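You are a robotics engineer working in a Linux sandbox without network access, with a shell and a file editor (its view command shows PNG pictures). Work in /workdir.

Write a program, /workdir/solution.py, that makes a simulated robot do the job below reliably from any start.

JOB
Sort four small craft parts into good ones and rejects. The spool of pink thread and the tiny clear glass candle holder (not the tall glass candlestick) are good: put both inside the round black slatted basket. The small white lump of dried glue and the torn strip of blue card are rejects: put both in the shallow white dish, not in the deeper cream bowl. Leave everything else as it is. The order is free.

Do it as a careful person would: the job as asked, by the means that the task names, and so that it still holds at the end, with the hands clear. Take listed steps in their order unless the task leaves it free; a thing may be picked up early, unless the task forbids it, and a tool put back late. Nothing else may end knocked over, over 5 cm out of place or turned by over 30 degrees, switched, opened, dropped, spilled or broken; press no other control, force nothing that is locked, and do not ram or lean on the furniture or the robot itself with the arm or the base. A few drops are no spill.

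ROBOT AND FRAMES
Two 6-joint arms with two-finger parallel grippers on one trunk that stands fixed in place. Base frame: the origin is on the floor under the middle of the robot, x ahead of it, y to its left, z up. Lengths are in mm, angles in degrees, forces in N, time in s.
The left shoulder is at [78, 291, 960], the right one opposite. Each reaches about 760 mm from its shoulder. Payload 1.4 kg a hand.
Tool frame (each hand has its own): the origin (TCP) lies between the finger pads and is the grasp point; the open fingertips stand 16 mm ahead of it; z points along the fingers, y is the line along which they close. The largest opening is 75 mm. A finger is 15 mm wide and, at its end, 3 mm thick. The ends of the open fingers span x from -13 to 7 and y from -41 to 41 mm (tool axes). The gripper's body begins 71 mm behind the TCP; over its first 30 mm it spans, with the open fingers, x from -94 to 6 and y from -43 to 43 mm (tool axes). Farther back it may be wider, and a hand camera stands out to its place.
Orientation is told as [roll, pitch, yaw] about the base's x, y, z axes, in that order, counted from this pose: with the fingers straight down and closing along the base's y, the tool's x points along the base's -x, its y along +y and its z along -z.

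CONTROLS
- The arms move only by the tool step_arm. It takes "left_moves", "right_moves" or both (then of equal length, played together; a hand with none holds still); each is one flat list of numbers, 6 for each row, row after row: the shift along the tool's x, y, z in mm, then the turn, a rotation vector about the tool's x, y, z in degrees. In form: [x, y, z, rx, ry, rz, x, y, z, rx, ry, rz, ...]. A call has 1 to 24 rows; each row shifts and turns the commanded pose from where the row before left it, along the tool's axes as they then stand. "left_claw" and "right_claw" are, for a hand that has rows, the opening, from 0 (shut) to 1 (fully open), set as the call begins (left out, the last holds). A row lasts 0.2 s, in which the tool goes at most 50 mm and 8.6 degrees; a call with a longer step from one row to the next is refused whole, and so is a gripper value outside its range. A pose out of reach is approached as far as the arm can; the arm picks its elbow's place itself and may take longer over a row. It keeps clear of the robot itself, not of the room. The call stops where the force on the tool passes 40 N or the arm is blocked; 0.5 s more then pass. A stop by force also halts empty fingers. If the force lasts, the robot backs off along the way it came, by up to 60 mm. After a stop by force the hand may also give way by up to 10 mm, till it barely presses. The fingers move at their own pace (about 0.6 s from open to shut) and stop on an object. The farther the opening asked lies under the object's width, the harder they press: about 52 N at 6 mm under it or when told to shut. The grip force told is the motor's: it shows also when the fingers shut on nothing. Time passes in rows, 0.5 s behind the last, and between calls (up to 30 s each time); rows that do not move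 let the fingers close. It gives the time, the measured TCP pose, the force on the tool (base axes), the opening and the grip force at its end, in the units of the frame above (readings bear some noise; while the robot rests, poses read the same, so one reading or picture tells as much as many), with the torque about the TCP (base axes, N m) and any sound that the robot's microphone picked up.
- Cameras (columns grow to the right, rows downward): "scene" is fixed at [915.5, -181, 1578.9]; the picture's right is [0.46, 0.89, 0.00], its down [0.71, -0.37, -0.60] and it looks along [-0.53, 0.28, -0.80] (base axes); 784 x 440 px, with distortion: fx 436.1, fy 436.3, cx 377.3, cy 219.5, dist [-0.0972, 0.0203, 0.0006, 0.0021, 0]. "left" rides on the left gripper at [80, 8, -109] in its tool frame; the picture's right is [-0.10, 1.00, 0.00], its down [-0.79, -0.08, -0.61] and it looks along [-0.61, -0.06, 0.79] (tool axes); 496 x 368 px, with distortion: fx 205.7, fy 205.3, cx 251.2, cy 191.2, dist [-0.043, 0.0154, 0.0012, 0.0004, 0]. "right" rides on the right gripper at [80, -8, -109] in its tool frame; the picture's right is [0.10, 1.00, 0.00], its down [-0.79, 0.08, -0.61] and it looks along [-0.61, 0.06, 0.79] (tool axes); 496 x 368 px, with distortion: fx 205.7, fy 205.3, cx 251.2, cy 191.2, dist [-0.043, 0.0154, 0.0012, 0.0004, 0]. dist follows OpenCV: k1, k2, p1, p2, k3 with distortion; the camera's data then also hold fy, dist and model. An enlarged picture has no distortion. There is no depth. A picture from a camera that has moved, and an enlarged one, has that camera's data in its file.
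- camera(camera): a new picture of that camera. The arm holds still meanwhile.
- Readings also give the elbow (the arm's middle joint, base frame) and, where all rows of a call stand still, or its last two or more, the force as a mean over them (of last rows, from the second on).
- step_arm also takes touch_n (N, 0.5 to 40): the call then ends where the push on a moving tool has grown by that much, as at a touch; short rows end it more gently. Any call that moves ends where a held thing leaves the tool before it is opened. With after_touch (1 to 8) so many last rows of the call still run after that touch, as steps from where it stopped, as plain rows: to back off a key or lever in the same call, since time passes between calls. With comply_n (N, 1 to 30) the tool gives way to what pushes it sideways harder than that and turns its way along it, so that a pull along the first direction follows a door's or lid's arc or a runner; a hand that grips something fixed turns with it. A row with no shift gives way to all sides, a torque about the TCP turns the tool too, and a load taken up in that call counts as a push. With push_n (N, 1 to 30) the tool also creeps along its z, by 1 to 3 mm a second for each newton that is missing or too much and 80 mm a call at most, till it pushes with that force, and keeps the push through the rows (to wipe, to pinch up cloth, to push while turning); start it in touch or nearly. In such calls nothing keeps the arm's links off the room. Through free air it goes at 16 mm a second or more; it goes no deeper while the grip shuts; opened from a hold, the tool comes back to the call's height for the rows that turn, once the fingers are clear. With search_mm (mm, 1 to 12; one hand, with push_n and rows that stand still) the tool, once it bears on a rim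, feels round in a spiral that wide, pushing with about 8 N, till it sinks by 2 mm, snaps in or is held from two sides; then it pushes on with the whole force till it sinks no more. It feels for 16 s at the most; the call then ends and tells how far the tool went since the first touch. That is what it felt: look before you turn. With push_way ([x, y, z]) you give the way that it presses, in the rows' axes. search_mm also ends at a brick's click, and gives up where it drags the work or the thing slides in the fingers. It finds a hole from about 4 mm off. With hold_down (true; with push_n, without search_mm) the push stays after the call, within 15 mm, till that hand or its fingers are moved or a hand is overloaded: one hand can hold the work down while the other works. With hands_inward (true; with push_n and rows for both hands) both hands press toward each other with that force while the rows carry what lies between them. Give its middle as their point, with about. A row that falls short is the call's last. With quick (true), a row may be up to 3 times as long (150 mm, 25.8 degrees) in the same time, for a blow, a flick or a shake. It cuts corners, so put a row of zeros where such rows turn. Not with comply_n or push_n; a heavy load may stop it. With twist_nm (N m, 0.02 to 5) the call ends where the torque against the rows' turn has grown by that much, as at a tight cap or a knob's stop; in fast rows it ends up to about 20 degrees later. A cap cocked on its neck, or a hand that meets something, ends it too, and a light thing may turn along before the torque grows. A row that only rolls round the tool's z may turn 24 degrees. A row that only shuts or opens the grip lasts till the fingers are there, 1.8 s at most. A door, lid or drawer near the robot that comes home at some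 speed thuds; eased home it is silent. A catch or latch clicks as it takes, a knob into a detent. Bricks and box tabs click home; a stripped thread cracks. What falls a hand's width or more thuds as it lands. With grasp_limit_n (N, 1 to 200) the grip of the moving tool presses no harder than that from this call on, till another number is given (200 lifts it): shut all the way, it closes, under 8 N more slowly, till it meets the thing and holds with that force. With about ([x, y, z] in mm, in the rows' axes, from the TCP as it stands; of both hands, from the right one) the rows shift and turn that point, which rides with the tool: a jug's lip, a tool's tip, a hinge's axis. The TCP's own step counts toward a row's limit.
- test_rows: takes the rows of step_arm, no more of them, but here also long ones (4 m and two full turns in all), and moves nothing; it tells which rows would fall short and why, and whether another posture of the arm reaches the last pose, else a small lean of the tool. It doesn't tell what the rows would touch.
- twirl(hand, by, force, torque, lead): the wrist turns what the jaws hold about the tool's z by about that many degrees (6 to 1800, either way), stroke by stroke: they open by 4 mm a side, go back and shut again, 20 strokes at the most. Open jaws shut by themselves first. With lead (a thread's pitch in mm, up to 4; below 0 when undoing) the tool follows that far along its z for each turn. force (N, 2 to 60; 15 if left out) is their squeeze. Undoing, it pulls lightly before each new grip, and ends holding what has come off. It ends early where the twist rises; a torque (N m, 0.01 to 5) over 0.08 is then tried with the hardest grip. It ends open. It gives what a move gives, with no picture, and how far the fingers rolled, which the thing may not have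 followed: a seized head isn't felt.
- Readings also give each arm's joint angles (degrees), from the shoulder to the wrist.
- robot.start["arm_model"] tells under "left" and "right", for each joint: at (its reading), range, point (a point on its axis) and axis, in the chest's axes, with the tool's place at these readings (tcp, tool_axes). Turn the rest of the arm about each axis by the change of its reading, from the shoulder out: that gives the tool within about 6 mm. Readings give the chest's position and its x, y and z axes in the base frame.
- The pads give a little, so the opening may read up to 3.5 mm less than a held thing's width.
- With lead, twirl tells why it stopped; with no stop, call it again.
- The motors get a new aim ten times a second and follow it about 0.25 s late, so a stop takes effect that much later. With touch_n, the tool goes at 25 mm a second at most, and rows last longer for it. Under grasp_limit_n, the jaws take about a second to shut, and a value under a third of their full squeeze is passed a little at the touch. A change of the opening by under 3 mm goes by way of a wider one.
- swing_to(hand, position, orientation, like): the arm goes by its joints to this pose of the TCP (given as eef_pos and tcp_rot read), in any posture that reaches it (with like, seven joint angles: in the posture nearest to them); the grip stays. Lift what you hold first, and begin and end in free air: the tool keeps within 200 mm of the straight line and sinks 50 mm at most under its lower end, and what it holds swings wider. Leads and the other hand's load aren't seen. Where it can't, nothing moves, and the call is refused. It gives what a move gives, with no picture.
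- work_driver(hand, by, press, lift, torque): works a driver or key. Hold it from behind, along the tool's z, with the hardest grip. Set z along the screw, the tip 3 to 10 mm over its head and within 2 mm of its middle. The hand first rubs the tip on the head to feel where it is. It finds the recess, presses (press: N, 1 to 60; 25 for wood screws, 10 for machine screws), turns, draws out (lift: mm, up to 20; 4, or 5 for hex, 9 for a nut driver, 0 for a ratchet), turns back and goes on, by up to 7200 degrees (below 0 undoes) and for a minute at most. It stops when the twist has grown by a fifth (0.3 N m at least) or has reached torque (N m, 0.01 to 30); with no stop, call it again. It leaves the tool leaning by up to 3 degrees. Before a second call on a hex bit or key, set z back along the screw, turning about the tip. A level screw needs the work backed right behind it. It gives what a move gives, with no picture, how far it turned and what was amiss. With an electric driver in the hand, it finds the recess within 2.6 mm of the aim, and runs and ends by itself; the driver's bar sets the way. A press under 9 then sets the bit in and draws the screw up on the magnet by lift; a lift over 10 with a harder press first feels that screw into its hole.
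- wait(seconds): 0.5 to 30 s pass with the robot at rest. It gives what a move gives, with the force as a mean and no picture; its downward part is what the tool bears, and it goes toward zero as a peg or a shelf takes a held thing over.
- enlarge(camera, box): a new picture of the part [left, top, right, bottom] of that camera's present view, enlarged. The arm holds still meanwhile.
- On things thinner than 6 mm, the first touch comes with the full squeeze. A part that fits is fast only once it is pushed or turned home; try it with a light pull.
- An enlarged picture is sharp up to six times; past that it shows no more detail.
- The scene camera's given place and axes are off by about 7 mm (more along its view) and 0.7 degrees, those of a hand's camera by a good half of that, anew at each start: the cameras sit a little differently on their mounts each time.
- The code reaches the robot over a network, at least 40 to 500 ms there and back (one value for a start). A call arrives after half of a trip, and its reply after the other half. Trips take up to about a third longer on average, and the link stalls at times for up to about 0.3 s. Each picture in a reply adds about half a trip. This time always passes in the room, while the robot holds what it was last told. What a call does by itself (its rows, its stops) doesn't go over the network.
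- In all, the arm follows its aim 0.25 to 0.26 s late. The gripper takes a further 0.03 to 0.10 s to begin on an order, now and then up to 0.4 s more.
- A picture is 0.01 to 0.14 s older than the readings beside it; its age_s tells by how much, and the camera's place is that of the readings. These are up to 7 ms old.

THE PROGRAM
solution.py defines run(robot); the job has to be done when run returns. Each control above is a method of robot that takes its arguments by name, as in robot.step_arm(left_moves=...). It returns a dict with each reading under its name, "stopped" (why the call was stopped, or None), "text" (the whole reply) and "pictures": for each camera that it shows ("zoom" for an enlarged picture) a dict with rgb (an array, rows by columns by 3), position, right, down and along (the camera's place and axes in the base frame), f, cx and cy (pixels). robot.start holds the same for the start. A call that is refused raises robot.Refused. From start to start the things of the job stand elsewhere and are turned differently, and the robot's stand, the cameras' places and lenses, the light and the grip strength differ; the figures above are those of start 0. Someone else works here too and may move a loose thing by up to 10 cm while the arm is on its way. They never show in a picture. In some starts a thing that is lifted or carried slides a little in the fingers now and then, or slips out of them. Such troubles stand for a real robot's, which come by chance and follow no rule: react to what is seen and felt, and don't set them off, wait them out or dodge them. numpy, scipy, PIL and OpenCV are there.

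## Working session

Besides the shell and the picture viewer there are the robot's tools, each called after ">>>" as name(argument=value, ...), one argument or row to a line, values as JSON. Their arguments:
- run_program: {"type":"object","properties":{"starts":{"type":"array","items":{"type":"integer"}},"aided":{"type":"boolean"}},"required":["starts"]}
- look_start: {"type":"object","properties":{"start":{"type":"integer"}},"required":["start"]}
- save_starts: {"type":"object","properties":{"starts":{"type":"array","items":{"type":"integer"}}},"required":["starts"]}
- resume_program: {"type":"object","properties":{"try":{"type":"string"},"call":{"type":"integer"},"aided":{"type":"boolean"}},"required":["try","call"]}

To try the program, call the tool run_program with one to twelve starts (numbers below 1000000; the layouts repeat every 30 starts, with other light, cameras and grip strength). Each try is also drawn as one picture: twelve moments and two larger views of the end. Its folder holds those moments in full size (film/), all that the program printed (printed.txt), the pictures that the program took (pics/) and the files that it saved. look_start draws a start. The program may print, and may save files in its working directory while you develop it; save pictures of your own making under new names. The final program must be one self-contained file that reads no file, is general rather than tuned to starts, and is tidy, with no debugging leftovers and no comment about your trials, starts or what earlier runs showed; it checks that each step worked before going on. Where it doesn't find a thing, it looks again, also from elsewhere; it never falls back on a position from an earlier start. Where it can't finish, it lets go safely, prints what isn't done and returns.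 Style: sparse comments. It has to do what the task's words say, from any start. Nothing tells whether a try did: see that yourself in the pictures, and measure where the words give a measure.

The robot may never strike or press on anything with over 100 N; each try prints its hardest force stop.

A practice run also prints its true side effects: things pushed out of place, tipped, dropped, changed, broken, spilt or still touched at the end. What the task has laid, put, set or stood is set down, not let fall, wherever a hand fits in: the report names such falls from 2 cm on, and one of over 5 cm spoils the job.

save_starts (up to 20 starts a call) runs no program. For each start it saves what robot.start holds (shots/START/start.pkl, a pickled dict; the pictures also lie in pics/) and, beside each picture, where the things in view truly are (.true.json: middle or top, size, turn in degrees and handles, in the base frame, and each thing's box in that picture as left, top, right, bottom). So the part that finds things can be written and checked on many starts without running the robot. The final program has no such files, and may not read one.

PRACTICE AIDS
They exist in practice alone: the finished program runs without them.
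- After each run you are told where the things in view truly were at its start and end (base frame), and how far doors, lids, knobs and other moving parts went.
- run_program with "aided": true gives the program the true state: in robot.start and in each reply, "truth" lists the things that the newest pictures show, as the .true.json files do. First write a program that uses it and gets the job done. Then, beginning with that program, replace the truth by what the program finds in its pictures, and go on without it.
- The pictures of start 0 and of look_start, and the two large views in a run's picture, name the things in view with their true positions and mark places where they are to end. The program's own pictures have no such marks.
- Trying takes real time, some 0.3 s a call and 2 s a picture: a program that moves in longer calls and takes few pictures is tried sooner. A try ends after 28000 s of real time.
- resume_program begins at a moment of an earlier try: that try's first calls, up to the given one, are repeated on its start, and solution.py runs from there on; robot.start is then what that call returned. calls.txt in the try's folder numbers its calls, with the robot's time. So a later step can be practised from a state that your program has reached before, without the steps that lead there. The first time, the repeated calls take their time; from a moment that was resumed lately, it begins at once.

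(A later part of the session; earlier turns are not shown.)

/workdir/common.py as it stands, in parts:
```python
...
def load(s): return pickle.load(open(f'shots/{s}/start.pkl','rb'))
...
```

View /workdir/v/a.png

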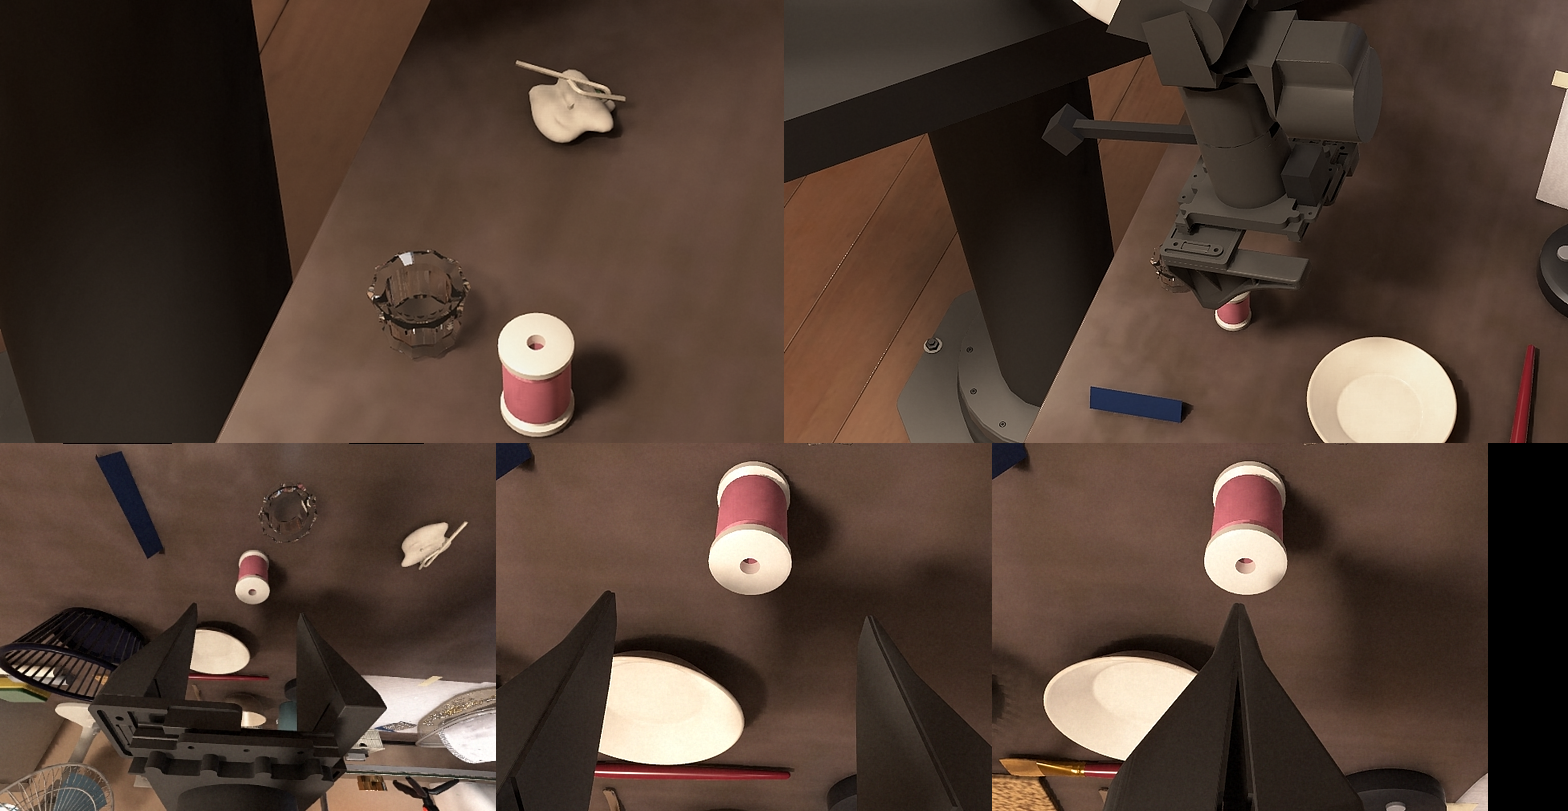

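```bash
cd /workdir; cat > dev.py <<'E'
import numpy as np, pickle, time
from scipy.spatial.transform import Rotation as Rot
np.set_printoptions(precision=1,suppress=True,linewidth=200)
R0=np.diag([-1.,1,-1])
def pose(r,h):
    return np.array(r[h+'_eef_pos'],float), Rot.from_euler('xyz',r[h+'_tcp_rot'],degrees=True).as_matrix()@R0
def orient(az,tilt,roll=0):
    return Rot.from_euler('z',az,degrees=True).as_matrix()@Rot.from_euler('y',-tilt,degrees=True).as_matrix()@Rot.from_euler('z',roll,degrees=True).as_matrix()@R0
def azim(p,h='right'):
    return np.degrees(np.arctan2(p[1]+(300 if h=='right' else -300),p[0]-60))
class Dev:
    def __init__(s,robot):
        s.robot=robot;s.last=robot.start;s.log=[];s.T={}
        s.cmd={h:pose(robot.start,h) for h in('left','right')}
        s.rec('start',robot.start)
    def rec(s,tag,r):
        if 'right_eef_pos' in r: s.last=r
        for t in r.get('truth',[]): s.T[t['name']]=t
        d={k:(v if k!='pictures' else {c:dict(p) for c,p in v.items()}) for k,v in r.items()}
        d['state']={k:v for k,v in s.last.items() if k not in('pictures','truth','text')}
        d['cmd']=dict(s.cmd)
        s.log.append((tag,d));return r
    def save(s): pickle.dump(s.log,open('log.pkl','wb'))
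    def go(s,h,p,R,v=30,hold=0,quiet=False,**kw):
        p=np.array(p,float)
        p0,Ra=s.cmd[h]
        w=Rot.from_matrix(Ra.T@R).as_rotvec(degrees=True)
        n=int(max(1,np.ceil(np.linalg.norm(p-p0)/v),np.ceil(np.linalg.norm(w)/7)))
        n=min(n,24-hold)
        rows=[];Rc=Ra
        for i in range(n):
            rows+=list(Rc.T@(p-p0)/n)+list(w/n)
            Rc=Rc@Rot.from_rotvec(w/n,degrees=True).as_matrix()
        rows+=[0]*(6*hold)
        r=s.robot.step_arm(**{h+'_moves':[float(x) for x in rows]},**kw)
        s.cmd[h]=(p,R) if not r['stopped'] else pose(r,h)
        s.rec('go',r)
        p1,R1=pose(r,h)
        if not quiet: print('go',n,p,'err',p1-p,Rot.from_matrix(R1@R.T).as_rotvec(degrees=True),r['stopped'],'F',r[h+'_wrist_force'],'q',r[h+'_joint angles'],'gap',r[h+'_finger_gap'],r[h+'_grip_force'],'t',r['time'])
        return r
    def claw(s,h,v,n=1,**kw):
        r=s.rec('claw',s.robot.step_arm(**{h+'_moves':[0]*(6*n),h+'_claw':v},**kw))
        print('claw',v,r[h+'_finger_gap'],r[h+'_grip_force'],r['stopped'],r['time']);return r
    def cam(s,c,tag='cam'): return s.rec(tag,s.robot.camera(camera=c))
    def zoom(s,c,box,tag='zoom'): return s.rec(tag+':'+c,s.robot.enlarge(camera=c,box=[int(b) for b in box]))
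    def c(s,n): return np.array(s.T[n]['centre'],float)
SP,GL,WD,CD,DI,BK='thread spool','small glass candle holder','dried glue wad','torn card scrap','trinket dish','round slatted basket'
E
cat > solution.py <<'E'
import sys; sys.path.insert(0,'/workdir')
from dev import *
def run(robot):
    d=Dev(robot);h='right'
    d.go('left',[230,330,1060],orient(0,0))
    c=d.c(SP);R=orient(azim(c),20)
    d.go(h,c+[0,0,120],R)
    for i in range(3): d.go(h,c+[0,0,120],R)
    for i in range(1,7): d.go(h,c+[0,0,120-i],R)
    d.go(h,c+[0,0,12],R,v=15)
    r=d.cam(h);print([t for t in r['truth'] if t['name']==SP])
    d.claw(h,0,grasp_limit_n=15)
    d.claw(h,0)
    def rep():
        p,R=pose(d.last,h);t=d.T[SP]
        print('    spool in tool',R.T@(d.c(SP)-p),'base',d.c(SP)-p,t['yaw'],t['tilt'])
    rep()
    d.go(h,c+[0,0,60],R);rep()
    d.go(h,c+[0,0,130],R);rep()
    for r_,az,z,tilt,roll in [(400,45,900,20,0),(330,45,900,20,0),(330,20,900,20,0),(450,20,900,20,0),(540,20,900,20,0),(540,20,900,40,0),(620,20,900,40,0),(650,20,900,50,0),(690,20,900,60,0),(705,20,900,60,0),(715,20,900,60,0),(550,20,900,40,0),(450,20,900,20,0),(450,20,900,20,60),(450,20,900,20,-60),(450,20,900,0,0),(450,20,900,20,0)]:
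        p=np.array([60+(r_+20)*np.cos(np.radians(az)),-300+(r_+20)*np.sin(np.radians(az)),z])
        d.go(h,p,orient(az,tilt,roll));rep()
    d.save()
E
```

```text
(no output)
```

>>> run_program(
  starts=[4],
  aided=true,
)

```text
start 4: the program ran to its end; ended at 50 s after 34 calls; force stops 0; side effects: thread spool is still touched; picture: runs/005_start4/film.png
truly, at the start (base frame, mm): thread spool middle [371.0, -30.0, 771.0], turned 83.0 degrees; round slatted basket middle [624.0, -33.0, 788.0], turned -45.0 degrees; small glass candle holder middle [395.0, -80.0, 764.0], turned 160.0 degrees; dried glue wad middle [382.0, 52.0, 756.0], turned -34.0 degrees; trinket dish middle [475.0, 115.0, 762.0], turned -45.0 degrees; torn card scrap middle [503.0, -112.0, 759.0], turned 42.0 degrees; ring light middle [479.0, 286.0, 955.0], turned -45.0 degrees; ring light key middle [457.0, 274.0, 772.0], slid to -0.0 (shut 0.0, open 2.0); eraser middle [518.0, -196.0, 756.0], turned -45.0 degrees; wide glue brush middle [589.0, 139.0, 756.0], turned -41.0 degrees
truly, at the end (base frame, mm): thread spool middle [480.0, -150.0, 881.0], turned 66.0 degrees; round slatted basket middle [624.0, -33.0, 788.0], turned -45.0 degrees; small glass candle holder middle [395.0, -80.0, 764.0], turned 160.0 degrees; dried glue wad middle [382.0, 52.0, 756.0], turned -34.0 degrees; trinket dish middle [475.0, 115.0, 762.0], turned -45.0 degrees; torn card scrap middle [503.0, -112.0, 759.0], turned 42.0 degrees; eraser middle [518.0, -196.0, 756.0], turned -45.0 degrees; ring light middle [479.0, 286.0, 955.0], turned -45.0 degrees; wide glue brush middle [589.0, 139.0, 756.0], turned -41.0 degrees; ring light key middle [457.0, 274.0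, 772.0], slid to -0.0 (shut 0.0, open 2.0); long dinner candle middle [864.0, -119.0, 761.0], turned -135.0 degrees; cork drying mat middle [778.0, 99.0, 753.0], turned -45.0 degrees; short candle middle [867.0, -73.0, 761.0], turned -135.0 degrees; brush water cup middle [561.0, 366.0, 793.0], turned -45.0 degrees; teaspoon middle [696.0, 195.0, 757.0], turned 47.0 degrees
truly, parts that move: ring light key slides from 0 (shut) to 2 (open) mm: -0 at the start, -0 to -0 on the way, -0 at the end
 1.1   2.2 -15. ] 66.0 18
go 3 [661.4 -81.1 900. ] err [-16.2  -4.2   3.7] [ 0.2 -0.4 -0.3] None F [-0.9, 0.3, -0.5] q [20.2, 60.7, 0.0, 37.2, 41.8, 90.3, 0.4] gap 25.9 14.5 t 31.5
    spool in tool [ 7.4  2.5 13. ] base [  1.8   3.3 -14.7] 66.0 20
go 2 [689.6 -70.8 900. ] err [-17.3  -5.9 -11.4] [-0.4  1.5 -0.1] None F [12.9, 4.7, 1.0] q [20.0, 60.1, 0.0, 46.2, 25.3, 90.1, 0.2] gap 25.9 14.9 t 32.6
    spool in tool [ 9.2  2.5 13.2] base [  2.7   3.7 -15.6] 68.0 28
go 2 [727.2 -57.2 900. ] err [-15.9  -5.3   3.3] [-0.1  0.3 -0.2] None F [-5.8, -1.6, 1.2] q [20.1, 63.5, 0.0, 43.8, 13.0, 90.2, 0.2] gap 25.9 14.7 t 33.6
    spool in tool [ 8.3  3.6 12.1] base [  4.7   5.5 -13.3] 73.0 38
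go 1 [741.3 -52.  900. ] err [-13.9  -5.    3.2] [ 0.2 -0.2 -0.2] None F [-15.0, -4.9, -0.3] q [20.0, 72.7, 0.0, 26.1, 21.0, 90.1, 0.2] gap 25.9 15.0 t 34.6
    spool in tool [ 7.9  3.7 12.9] base [  5.6   6.  -13.2] 73.0 38
go 1 [750.7 -48.6 900. ] err [-20.2  -7.4   4.3] [ 0.3 -0.4 -0.2] None F [-4.0, -0.8, 0.7] q [20.0, 76.7, 0.0, 17.8, 24.9, 90.1, 0.2] gap 25.9 14.8 t 35.5
    spool in tool [ 8.   3.8 12.8] base [  5.5   6.  -13.3] 73.0 38
go 6 [ 595.6 -105.   900. ] err [-19.6 -10.   -9.1] [-0.1  0.4 -0.2] None F [-2.3, -1.6, -1.1] q [19.7, 38.5, 0.0, 79.5, 22.3, 89.9, 0.0] gap 25.9 14.6 t 37.5
    spool in tool [ 7.6  1.5 11.7] base [  1.    2.  -13.9] 68.0 18
go 4 [ 501.7 -139.3  900. ] err [-15.9  -8.1  -8.9] [ 0.1  0.1 -0.1] None F [2.3, 0.6, -0.9] q [19.7, 33.2, 0.0, 81.7, 45.3, 89.9, -0.2] gap 25.9 14.5 t 39.0
    spool in tool [ 6.6  0.  12.6] base [ -1.8  -0.6 -14.1] 67.0 3
go 9 [ 501.7 -139.3  900. ] err [-21.   -8.2  -7.1] [ 0.1  0.9 -0.6] None F [4.4, 1.4, 0.2] q [25.1, 28.8, 0.0, 89.6, 42.4, 91.5, -54.5] gap 25.9 14.1 t 41.4
    spool in tool [ 5.9 -0.7 11.7] base [  3.3  -4.5 -11.9] 123.0 22
go 18 [ 501.7 -139.3  900. ] err [-22.   -7.4  -7.1] [-0.6  0.6  0.5] None F [-1.4, -0.4, -1.3] q [14.8, 28.6, 0.0, 89.9, 42.2, 88.4, 54.6] gap 25.9 14.9 t 45.7
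    spool in tool [ 8.8 -1.8 12.6] base [ -3.7   5.7 -13.9] 10.0 19
go 9 [ 501.7 -139.3  900. ] err [-19.6  -8.    2.2] [ 0.5 -0.5 -0.8] None F [0.3, -0.9, -0.1] q [19.7, 56.8, 0.0, 38.1, 84.5, 89.7, 0.5] gap 25.9 14.5 t 48.3
    spool in tool [ 5.8 -0.9 12.1] base [ -5.1  -2.7 -12.2] 68.0 21
go 3 [ 501.7 -139.3  900. ] err [-20.1  -8.5  -5.1] [ 0.1  0.6 -0.4] None F [7.8, 1.9, -0.4] q [19.7, 32.4, 0.0, 82.0, 46.1, 89.8, 0.2] gap 25.9 14.2 t 49.5
    spool in tool [ 6.8 -1.6 12.3] base [ -1.6  -2.2 -13.9] 66.0 3
```

```bash
cd /workdir; cut -c1-230 runs/005_start4/printed.txt | head -32
```

```text
go 9 [ 230.  330. 1060.] err [  20.1 -129.8  -25.7] [ 0.3 -0.7  0. ] None F [2.8, -0.6, 1.8] q [23.5, -3.1, 0.0, 95.1, 87.5, 90.6, 23.5] gap 74.9 0.0 t 1.6
go 7 [371. -30. 891.] err [2.1 0.  4.1] [ 0.  -0.6 -0.7] None F [1.3, 1.7, 2.1] q [41.0, 24.0, 0.0, 94.9, 40.7, 90.6, 0.6] gap 74.9 0.0 t 3.8
go 1 [371. -30. 891.] err [2.  1.2 3.8] [ 0.2 -0.6 -0.7] None F [0.1, -0.2, 1.9] q [41.0, 24.0, 0.0, 95.0, 40.5, 90.5, 0.6] gap 74.9 0.1 t 4.7
go 1 [371. -30. 891.] err [1.9 1.1 3.8] [ 0.2 -0.6 -0.7] None F [-0.6, -0.1, 2.4] q [41.0, 24.0, 0.0, 95.0, 40.5, 90.5, 0.6] gap 74.9 0.2 t 5.5
go 1 [371. -30. 891.] err [1.9 1.1 3.7] [ 0.2 -0.6 -0.7] None F [0.9, -0.4, 1.8] q [41.0, 24.0, 0.0, 95.0, 40.4, 90.5, 0.6] gap 74.9 0.1 t 6.4
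go 1 [371. -30. 890.] err [1.9 1.1 4.6] [ 0.2 -0.6 -0.7] None F [0.7, -1.4, 1.9] q [41.0, 24.0, 0.0, 95.0, 40.4, 90.5, 0.6] gap 74.9 0.0 t 7.3
go 1 [371. -30. 889.] err [ 1.2 -0.3  3.5] [ 0.  -0.5 -0.7] None F [0.4, 0.9, 1.5] q [41.0, 24.0, 0.0, 95.4, 40.2, 90.5, 0.5] gap 74.9 0.0 t 8.2
go 1 [371. -30. 888.] err [1.3 0.  4.3] [ 0.1 -0.6 -0.6] None F [2.7, 2.5, 3.0] q [41.0, 24.0, 0.0, 95.5, 40.0, 90.5, 0.5] gap 74.9 0.2 t 9.0
go 1 [371. -30. 887.] err [ 1.4 -0.4  5.1] [ 0.1 -0.6 -0.6] None F [0.8, 0.4, 1.5] q [41.0, 24.0, 0.0, 95.5, 40.0, 90.5, 0.5] gap 74.9 0.1 t 9.9
go 1 [371. -30. 886.] err [1.6 0.  5.8] [ 0.  -0.5 -0.6] None F [1.2, 0.5, 2.2] q [41.0, 24.1, 0.0, 95.6, 39.9, 90.5, 0.5] gap 74.9 0.0 t 10.8
go 1 [371. -30. 885.] err [ 1.2 -0.1  6. ] [ 0.  -0.5 -0.6] None F [0.5, 0.6, 1.0] q [41.0, 24.0, 0.0, 95.7, 39.8, 90.5, 0.5] gap 74.9 0.1 t 11.7
go 7 [371. -30. 783.] err [2.2 2.  5.2] [ 0.  -0.6 -0.5] None F [-0.4, -1.4, 1.6] q [41.2, 34.3, 0.0, 105.8, 19.4, 90.6, 0.5] gap 74.9 0.1 t 13.7
[{'name': 'thread spool', 'centre': [371.0, -30.0, 771.0], 'size': [28.0, 28.0, 43.0], 'yaw': 83.0, 'tilt': 0, 'foot_top_z': [750.0, 793.0]}]
claw 0 25.9 14.7 None 18.3
claw 0 25.9 14.3 None 19.2
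    spool in tool [ 7.8 -2.5 13.4] base [ -0.4  -3.6 -15.3] 84.0 0
go 2 [371. -30. 831.] err [-1.5 -1.1 -3.4] [-0.3  0.5 -0.1] None F [-0.8, -0.2, -1.7] q [40.9, 29.6, 0.0, 102.7, 28.3, 89.9, 0.1] gap 25.9 14.6 t 20.4
    spool in tool [ 7.4 -0.5 13.9] base [ -1.5  -1.9 -15.6] 84.0 1
go 3 [371. -30. 901.] err [ 0.8  0.3 -6.9] [-0.5  0.7 -0.1] None F [1.6, 1.8, -2.9] q [40.8, 25.0, 0.0, 93.5, 42.5, 89.9, 0.0] gap 25.9 14.8 t 21.6
    spool in tool [ 8.  -0.6 14.3] base [ -1.8  -2.3 -16.1] 84.0 1
go 2 [357.  -3. 900.] err [ 1.  -2.6  1.7] [ 0.2 -0.1 -0.4] None F [-3.6, -3.5, 0.0] q [44.6, 25.0, 0.0, 91.8, 43.1, 89.9, 0.1] gap 25.9 14.4 t 22.7
    spool in tool [ 7.7 -2.4 13.9] base [  0.   -3.4 -15.7] 87.0 0
go 3 [307.5 -52.5 900. ] err [-0.4  0.2 -1.6] [-0.3  0.4 -0.1] None F [6.0, 4.3, 0.8] q [45.0, 11.3, 0.0, 110.8, 38.4, 89.9, 0.1] gap 25.9 14.9 t 24.0
    spool in tool [ 7.7 -2.6 13.6] base [ -0.1  -3.7 -15.4] 88.0 1
go 6 [ 388.9 -180.3  900. ] err [-4.2  0.1  1.2] [-0.2 -0.1  0.1] None F [-4.7, -0.8, -0.5] q [20.4, 9.9, 0.0, 111.9, 38.2, 90.3, 0.1] gap 25.9 14.5 t 25.8
    spool in tool [ 7.2  0.2 11.4] base [ -2.7  -0.8 -13.2] 63.0 0
go 5 [ 501.7 -139.3  900. ] err [-1.4  0.5  1.1] [-0.  -0.4 -0.2] None F [-11.1, -3.2, -2.1] q [20.2, 36.3, 0.0, 74.7, 48.7, 90.3, 0.2] gap 25.9 14.5 t 27.5
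    spool in tool [ 6.7  0.6 11.5] base [ -2.3  -0.2 -13.1] 65.0 1
go 3 [ 586.2 -108.5  900. ] err [-13.9  -3.4   4.7] [ 0.1 -0.8 -0.2] None F [-5.9, -1.2, 0.2] q [20.2, 67.1, 0.0, 17.7, 74.5, 90.3, 0.3] gap 25.9 14.0 t 28.8
    spool in tool [ 5.7  1.3 12.5] base [ -1.3   0.9 -13.7] 65.0 1
go 3 [ 586.2 -108.5  900. ] err [-14.3  -3.7  -5. ] [-0.3  0.8 -0.3] None F [7.5, 2.2, 0.4] q [20.2, 37.9, 0.0, 79.4, 23.4, 90.3, 0.4] gap 25.9 14.8 t 30.1
    spool in tool [ 8.1  1.7 12.7] base [  1.1   2.2 -15. ] 66.0 18
```

```bash
cd /workdir; cat >> dev.py <<'E'
import cv2
def proj(p,X):
    X=np.atleast_2d(np.array(X,float))
    R=np.array([p['right'],p['down'],p['along']])
    K=np.array([[p['f'],0,p['cx']],[0,p.get('fy',p['f']),p['cy']],[0,0,1]])
    Y=(X-p['position'])@R.T
    return cv2.projectPoints(Y,np.zeros(3),np.zeros(3),K,np.array(p.get('dist',np.zeros(5)),float))[0][:,0]
def zoom_at(d,c,X,w,pic=None,tag='zoom'):
    pic=pic or d.robot.start['pictures'][c]
    u=proj(pic,X)[0];H,W=pic['rgb'].shape[:2];hh=w*H/W
    u=np.clip(u,[w/2,hh/2],[W-w/2,H-hh/2])
    return d.zoom(c,[u[0]-w/2,u[1]-hh/2,u[0]+w/2,u[1]+hh/2],tag)
E
cat > solution.py <<'E'
import sys; sys.path.insert(0,'/workdir')
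from dev import *
def run(robot):
    d=Dev(robot);h='right'
    zoom_at(d,'scene',d.c(BK),200)
    zoom_at(d,'scene',d.c(DI),140)
    zoom_at(d,'scene',d.c(CD),130)
    zoom_at(d,'scene',d.c(GL),130)
    cam=robot.start['pictures']['scene']['position']
    p=np.array([520,-280,960.])
    v=cam-p;v/=np.linalg.norm(v)
    z=np.array([1,0,-1.]);z-=v*(z@v);z/=np.linalg.norm(z)
    for k in range(2):
        if k==0: x=-v;y=np.cross(z,x)
        else: y=v;x=np.cross(y,z)
        R=np.array([x,y,z]).T
        d.go(h,p,R)
        zoom_at(d,'scene',p-R[:,2]*90,360)
        zoom_at(d,'scene',p-R[:,2]*40,200)
        if k==0:
            d.claw(h,0.38,3)
            zoom_at(d,'scene',p-R[:,2]*40,200)
            d.cam(h)
            d.claw(h,1,3)
    d.save()
E
```

```text
(no output)
```

>>> run_program(
  starts=[4],
  aided=true,
)

```text
start 4: the program ran to its end; ended at 12 s after 14 calls; force stops 0; side effects: none; picture: runs/006_start4/film.png
truly, at the start (base frame, mm): thread spool middle [371.0, -30.0, 771.0], turned 83.0 degrees; round slatted basket middle [624.0, -33.0, 788.0], turned -45.0 degrees; small glass candle holder middle [395.0, -80.0, 764.0], turned 160.0 degrees; dried glue wad middle [382.0, 52.0, 756.0], turned -34.0 degrees; trinket dish middle [475.0, 115.0, 762.0], turned -45.0 degrees; torn card scrap middle [503.0, -112.0, 759.0], turned 42.0 degrees; ring light middle [479.0, 286.0, 955.0], turned -45.0 degrees; ring light key middle [457.0, 274.0, 772.0], slid to -0.0 (shut 0.0, open 2.0); eraser middle [518.0, -196.0, 756.0], turned -45.0 degrees; wide glue brush middle [589.0, 139.0, 756.0], turned -41.0 degrees
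truly, at the end (base frame, mm): thread spool middle [371.0, -30.0, 771.0], turned 83.0 degrees; round slatted basket middle [624.0, -33.0, 788.0], turned -45.0 degrees; small glass candle holder middle [395.0, -80.0, 764.0], turned 160.0 degrees; dried glue wad middle [382.0, 52.0, 756.0], turned -34.0 degrees; trinket dish middle [475.0, 115.0, 762.0], turned -45.0 degrees; torn card scrap middle [503.0, -112.0, 759.0], turned 42.0 degrees; eraser middle [518.0, -196.0, 756.0], turned -45.0 degrees; ring light middle [479.0, 286.0, 955.0], turned -45.0 degrees; ring light key middle [457.0, 274.0, 772.0], slid to -0.0 (shut 0.0, open 2.0); long dinner candle middle [864.0, -119.0, 761.0], turned -135.0 degrees; wide glue brush middle [589.0, 139.0, 756.0], turned -41.0 degrees; short candle middle [867.0, -73.0, 761.0], turned -135.0 degrees
truly, parts that move: ring light key slides from 0 (shut) to 2 (open) mm: -0 at the start, -0 to -0 on the way, -0 at the end
go 11 [ 520. -280.  960.] err [1.5 0.3 3.4] [ 0.1 -0.4 -0.2] None F [3.1, 1.6, 2.1] q [4.3, 7.7, 0.0, 114.7, 4.3, 91.0, -15.0] gap 74.9 0.0 t 4.0
claw 0.38 28.4 0.0 None 6.1
claw 1 74.9 0.1 None 8.4
go 13 [ 520. -280.  960.] err [-0.6  0.8 -3.7] [-0.3  0.6  0.3] None F [-1.7, 1.6, -1.3] q [-4.8, 7.2, 0.0, 122.1, -1.4, 83.6, 68.8] gap 74.9 0.0 t 11.7
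```

```bash
cd /workdir; ls runs/006_start4/pics/*.png | tr '\n' ' '; python3 -c "
import cv2,numpy as np,glob
F=sorted(glob.glob('runs/006_start4/pics/*zoom.png'))
I=[cv2.resize(cv2.imread(f),(784,440)) for f in F]
g=lambda a:(255*(a/255.)**0.6).astype(np.uint8)
cv2.imwrite('v/a.png',np.vstack([np.hstack([g(I[0]),I[1]]),np.hstack(I[2:4])]))
cv2.imwrite('v/b.png',g(np.vstack([np.hstack([I[4],I[6]]),np.hstack(I[7:9])])))
"
```

```text
runs/006_start4/pics/000_left.png runs/006_start4/pics/000_right.png runs/006_start4/pics/000_scene.png runs/006_start4/pics/001_zoom.png runs/006_start4/pics/002_zoom.png runs/006_start4/pics/003_zoom.png runs/006_start4/pics/004_zoom.png runs/006_start4/pics/006_zoom.png runs/006_start4/pics/007_zoom.png runs/006_start4/pics/010_zoom.png runs/006_start4/pics/011_right.png runs/006_start4/pics/015_zoom.png runs/006_start4/pics/016_zoom.png 
```

View /workdir/v/a.png

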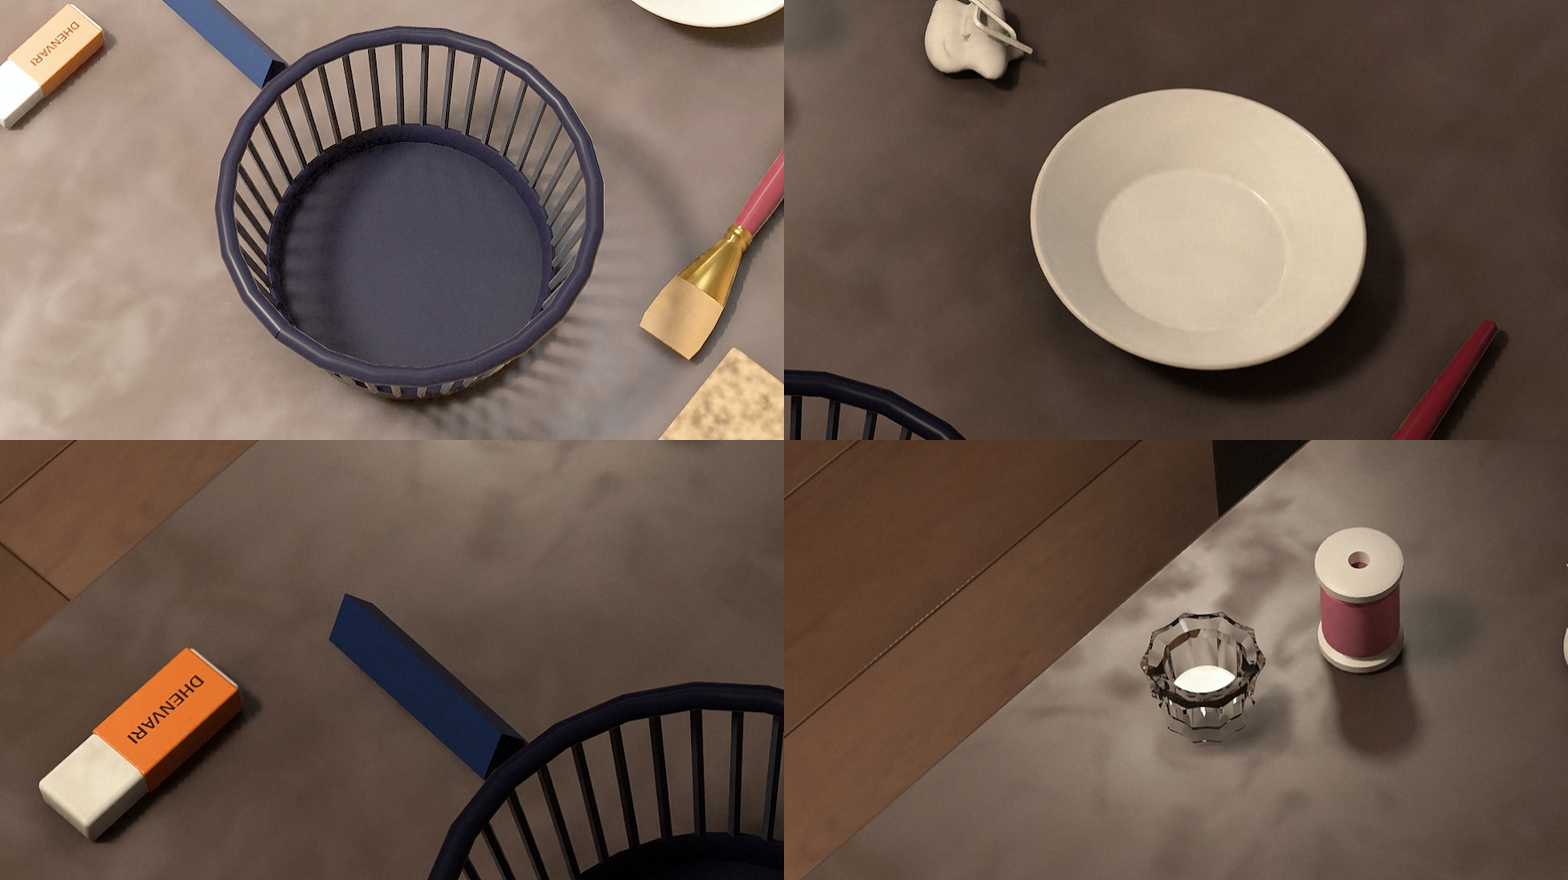

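View /workdir/v/b.png

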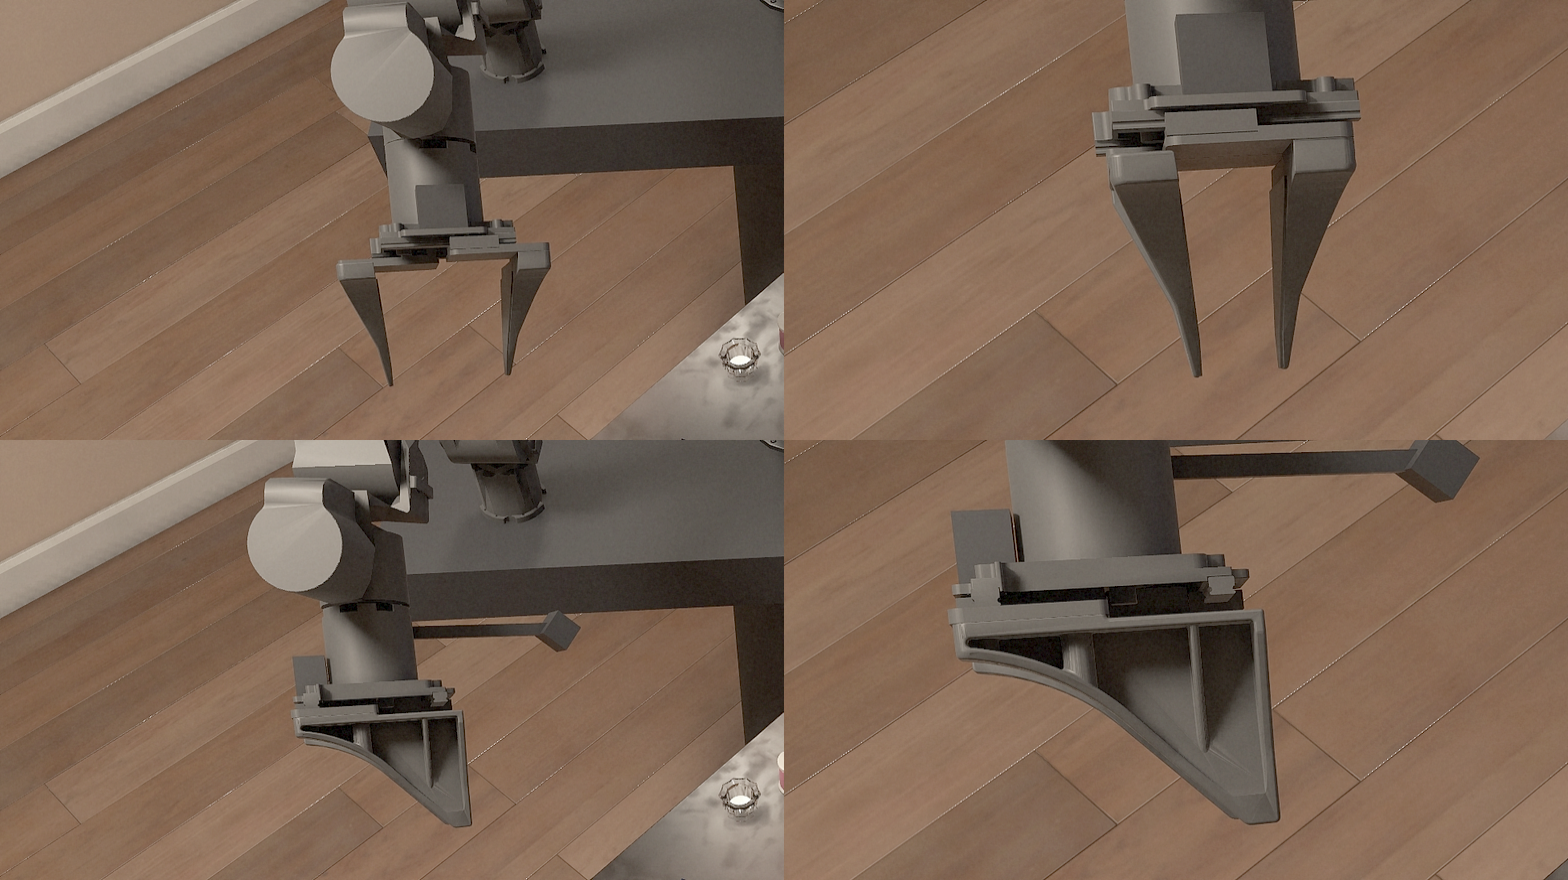

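```bash
cd /workdir; cat >> dev.py <<'E'
UP=np.array([0,0,1.])
def ik(p,R,h='right'):
    base=np.array([60,-300 if h=='right' else 300,960.])
    x,y,z=R.T
    W=p-44*x-166.7*z-base
    az=np.arctan2(W[1],W[0]);er=np.array([np.cos(az),np.sin(az),0]);et=np.cross(UP,er)
    yaw=np.arcsin(z@et);th=np.arctan2(z@er,-z[2])
    r=W@er-20-73.8*np.sin(th);u=W[2]+73.8*np.cos(th)
    a=-(np.cos(th)*er+np.sin(th)*UP)
    roll=np.arctan2(-y@a,x@a)
    d=np.hypot(r,u)
    c=(d*d-264**2-252.2**2)/(2*264*252.2)
    b=np.arccos(np.clip(c,-1,1))
    q2=np.arctan2(r,u)-np.arctan2(252.2*np.sin(b),264+252.2*np.cos(b))
    q=np.degrees([az,q2,b,np.pi-th-q2-b,yaw,roll])+[0,0,13.78,-13.78,0,0]
    return q,d
def ok(p,R,h='right'):
    q,d=ik(p,R,h)
    return d<514 and abs(q[3])<85 and abs(q[4])<85 and abs(q[5])<115 and q[2]<170
E
cat > t.py <<'E'
from dev import *
for run in ['005_start4','006_start4']:
  for tag,d in pickle.load(open(f'runs/{run}/log.pkl','rb'))[-8:]:
    if tag=='go':
        p,R=pose(d,'right');print(ik(p,R),d['right_joint angles'])
E
python3 t.py
cat > solution.py <<'E'
import sys; sys.path.insert(0,'/workdir')
from dev import *
def run(robot):
    d=Dev(robot);h='right'
    rng=np.random.default_rng(int(d.c(SP)[0]))
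    d.go('left',[260,330,1010],orient(0,10),quiet=True)
    mid=(d.c(SP)+d.c(DI)+d.c(BK)+d.c(GL)+d.c(CD))/5
    n=0
    while n<14:
        tilt=rng.uniform(0,45);roll=rng.choice([0,0,1])*rng.uniform(-70,70)
        p=mid+[rng.uniform(-100,100),rng.uniform(-80,60),0];p[2]=rng.uniform(885,940)
        R=orient(azim(p)+roll,tilt)
        if not ok(p,R): continue
        p0,Ra=d.cmd[h]
        d.go(h,p,R,quiet=True)
        if np.linalg.norm(pose(d.last,h)[0]-p)>12: print('short');d.cmd[h]=pose(d.last,h)
        d.cam(h);n+=1
    d.save()
E
```

```text
(array([20. , 72.6, 26.3, 20.8, -0.2,  0.2]), np.float64(513.1097875496353)) [20.0, 72.7, 0.0, 26.1, 21.0, 90.1, 0.2]
(array([20. , 76.6, 18. , 24.9, -0.2,  0.2]), np.float64(515.8514897710961)) [20.0, 76.7, 0.0, 17.8, 24.9, 90.1, 0.2]
(array([19.7, 38.5, 79.6, 22.3,  0.1, -0. ]), np.float64(433.47116369571995)) [19.7, 38.5, 0.0, 79.5, 22.3, 89.9, 0.0]
(array([19.7, 33.2, 81.8, 45.2,  0.2, -0.2]), np.float64(428.00793264904325)) [19.7, 33.2, 0.0, 81.7, 45.3, 89.9, -0.2]
(array([ 25.1,  28.8,  89.6,  42.4,  -1.5, -54.5]), np.float64(407.2717515907596)) [25.1, 28.8, 0.0, 89.6, 42.4, 91.5, -54.5]
(array([14.9, 28.6, 90. , 42.2,  1.5, 54.6]), np.float64(406.2660433823828)) [14.8, 28.6, 0.0, 89.9, 42.2, 88.4, 54.6]
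(array([19.7, 56.9, 38. , 84.5,  0.3,  0.5]), np.float64(504.73535204136033)) [19.7, 56.8, 0.0, 38.1, 84.5, 89.7, 0.5]
(array([19.7, 32.4, 82. , 46.1,  0.2,  0.2]), np.float64(427.46683621202016)) [19.7, 32.4, 0.0, 82.0, 46.1, 89.8, 0.2]
(array([ -4.8,   7.2, 122.1,  -1.4,   6.4,  68.8]), np.float64(302.3448845719016)) [-4.8, 7.2, 0.0, 122.1, -1.4, 83.6, 68.8]
```

>>> run_program(
  starts=[3,6,1],
  aided=true,
)

```text
start 3: the program ran to its end; ended at 27 s after 29 calls; force stops 0; side effects: none; picture: runs/007_start3/film.png
truly, at the start (base frame, mm): thread spool middle [532.0, -126.0, 771.0], turned -67.0 degrees; round slatted basket middle [684.0, -102.0, 788.0], turned -44.0 degrees; small glass candle holder middle [558.0, -33.0, 764.0], turned -120.0 degrees; dried glue wad middle [380.0, -35.0, 756.0], turned -145.0 degrees; trinket dish middle [476.0, 131.0, 762.0], turned 138.0 degrees; torn card scrap middle [489.0, -40.0, 759.0], turned 146.0 degrees; ring light middle [549.0, 286.0, 955.0], turned -45.0 degrees; eraser middle [589.0, -196.0, 756.0], turned -45.0 degrees; ring light key middle [528.0, 274.0, 772.0], slid to -0.0 (shut 0.0, open 2.0)
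truly, at the end (base frame, mm): thread spool middle [532.0, -126.0, 771.0], turned -67.0 degrees; round slatted basket middle [684.0, -102.0, 788.0], turned -44.0 degrees; small glass candle holder middle [558.0, -33.0, 764.0], turned -120.0 degrees; dried glue wad middle [380.0, -35.0, 756.0], turned -145.0 degrees; trinket dish middle [476.0, 131.0, 762.0], turned 138.0 degrees; torn card scrap middle [489.0, -40.0, 759.0], turned 146.0 degrees; eraser middle [589.0, -196.0, 756.0], turned -45.0 degrees; wide glue brush middle [660.0, 139.0, 756.0], turned -41.0 degrees; ring light middle [549.0, 286.0, 955.0], turned -45.0 degrees; cork drying mat middle [848.0, 99.0, 753.0], turned -45.0 degrees; teaspoon middle [767.0, 195.0, 757.0], turned 47.0 degrees; bead bowl middle [700.0, 262.0, 773.0], turned -45.0 degrees; ring light key middle [528.0, 274.0, 772.0], slid to -0.0 (shut 0.0, open 2.0); short candle middle [938.0, -73.0, 761.0], turned -135.0 degrees; long dinner candle middle [934.0, -119.0, 761.0], turned -135.0 degrees; glued vase middle [290.0, 613.0, 802.0], turned -45.0 degrees
truly, parts that move: ring light key slides from 0 (shut) to 2 (open) mm: -0 at the start, -0 to -0 on the way, -0 at the end

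start 6: the program ran to its end; ended at 33 s after 29 calls; force stops 0; side effects: none; picture: runs/007_start6/film.png
truly, at the start (base frame, mm): thread spool middle [525.0, -106.0, 771.0], turned -164.0 degrees; round slatted basket middle [624.0, -33.0, 788.0], turned -45.0 degrees; small glass candle holder middle [446.0, -114.0, 764.0], turned -129.0 degrees; dried glue wad middle [279.0, 65.0, 756.0], turned -47.0 degrees; trinket dish middle [480.0, 66.0, 762.0], turned 129.0 degrees; torn card scrap middle [383.0, -44.0, 759.0], turned -26.0 degrees; ring light middle [479.0, 286.0, 955.0], turned -45.0 degrees; eraser middle [518.0, -196.0, 756.0], turned -45.0 degrees; ring light key middle [457.0, 274.0, 772.0], slid to -0.0 (shut 0.0, open 2.0); wide glue brush middle [589.0, 139.0, 756.0], turned -41.0 degrees
truly, at the end (base frame, mm): thread spool middle [525.0, -106.0, 771.0], turned -164.0 degrees; round slatted basket middle [624.0, -33.0, 788.0], turned -45.0 degrees; small glass candle holder middle [446.0, -114.0, 764.0], turned -129.0 degrees; dried glue wad middle [279.0, 65.0, 756.0], turned -47.0 degrees; trinket dish middle [480.0, 66.0, 762.0], turned 129.0 degrees; torn card scrap middle [383.0, -44.0, 759.0], turned -26.0 degrees; eraser middle [518.0, -196.0, 756.0], turned -45.0 degrees; ring light middle [479.0, 286.0, 955.0], turned -45.0 degrees; ring light key middle [457.0, 274.0, 772.0], slid to -0.0 (shut 0.0, open 2.0); wide glue brush middle [589.0, 139.0, 756.0], turned -41.0 degrees; glued vase middle [219.0, 613.0, 802.0], turned -45.0 degrees; brush water cup middle [561.0, 366.0, 793.0], turned -45.0 degrees; shallow plastic tub middle [238.0, 633.0, 777.0], turned -28.0 degrees; slim vase middle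 [622.0, 446.0, 835.0], turned -45.0 degrees; bead bowl middle [629.0, 262.0, 773.0], turned -45.0 degrees
truly, parts that move: ring light key slides from 0 (shut) to 2 (open) mm: -0 at the start, -0 to -0 on the way, -0 at the end

start 1: the program ran to its end; ended at 29 s after 29 calls; force stops 0; side effects: none; picture: runs/007_start1/film.png
truly, at the start (base frame, mm): thread spool middle [526.0, -233.0, 771.0], turned 47.0 degrees; round slatted basket middle [695.0, -104.0, 788.0], turned -45.0 degrees; small glass candle holder middle [445.0, -55.0, 764.0], turned -125.0 degrees; dried glue wad middle [429.0, -118.0, 756.0], turned -54.0 degrees; trinket dish middle [567.0, 14.0, 762.0], turned 65.0 degrees; torn card scrap middle [478.0, -165.0, 759.0], turned -8.0 degrees; ring light middle [549.0, 215.0, 955.0], turned -45.0 degrees; ring light key middle [528.0, 203.0, 772.0], slid to -0.0 (shut 0.0, open 2.0)
truly, at the end (base frame, mm): thread spool middle [526.0, -233.0, 771.0], turned 47.0 degrees; round slatted basket middle [695.0, -104.0, 788.0], turned -45.0 degrees; small glass candle holder middle [445.0, -55.0, 764.0], turned -125.0 degrees; dried glue wad middle [429.0, -118.0, 756.0], turned -54.0 degrees; trinket dish middle [567.0, 14.0, 762.0], turned 65.0 degrees; torn card scrap middle [478.0, -165.0, 759.0], turned -8.0 degrees; eraser middle [589.0, -267.0, 756.0], turned -45.0 degrees; glued vase middle [290.0, 542.0, 802.0], turned -45.0 degrees; wide glue brush middle [660.0, 69.0, 756.0], turned -41.0 degrees; ring light middle [549.0, 215.0, 955.0], turned -45.0 degrees; shallow plastic tub middle [309.0, 562.0, 777.0], turned -28.0 degrees; ring light key middle [528.0, 203.0, 772.0], slid to -0.0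 (shut 0.0, open 2.0); glue dish middle [176.0, 648.0, 763.0], turned -26.0 degrees; cork drying mat middle [849.0, 29.0, 753.0], turned -45.0 degrees; bead bowl middle [700.0, 191.0, 773.0], turned -45.0 degrees; long dinner candle middle [934.0, -190.0, 761.0], turned -135.0 degrees
truly, parts that move: ring light key slides from 0 (shut) to 2 (open) mm: -0 at the start, -0 to -0 on the way, -0 at the end
```

```bash
cd /workdir; ls runs; ls -l --time-style=full-iso runs/*/log.pkl | tail -4; df -h . | tail -1
```

```text
003_start0
004_start0
005_start4
006_start4
007_start1
007_start3
007_start6
-rw-r--r-- 1 agent agent 12102143 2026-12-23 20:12:33.269820279 +0000 runs/006_start4/log.pkl
-rw-r--r-- 1 agent agent  9918093 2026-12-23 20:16:49.141831071 +0000 runs/007_start1/log.pkl
-rw-r--r-- 1 agent agent  9915152 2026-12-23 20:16:38.965830642 +0000 runs/007_start3/log.pkl
-rw-r--r-- 1 agent agent  9918290 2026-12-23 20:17:01.721831602 +0000 runs/007_start6/log.pkl
/dev/vda        252G  1.6G   80G   2% /
```

```bash
cd /workdir; python3 -c "
import cv2,numpy as np,glob
I=[]
for s in (3,6,1):
  F=sorted(glob.glob(f'runs/007_start{s}/pics/*right.png'))[1:]
  I.append(np.hstack([cv2.imread(f) for f in F[:9:3]]))
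cv2.imwrite('v/a.png',np.vstack(I))
"
```

```text
(no output)
```

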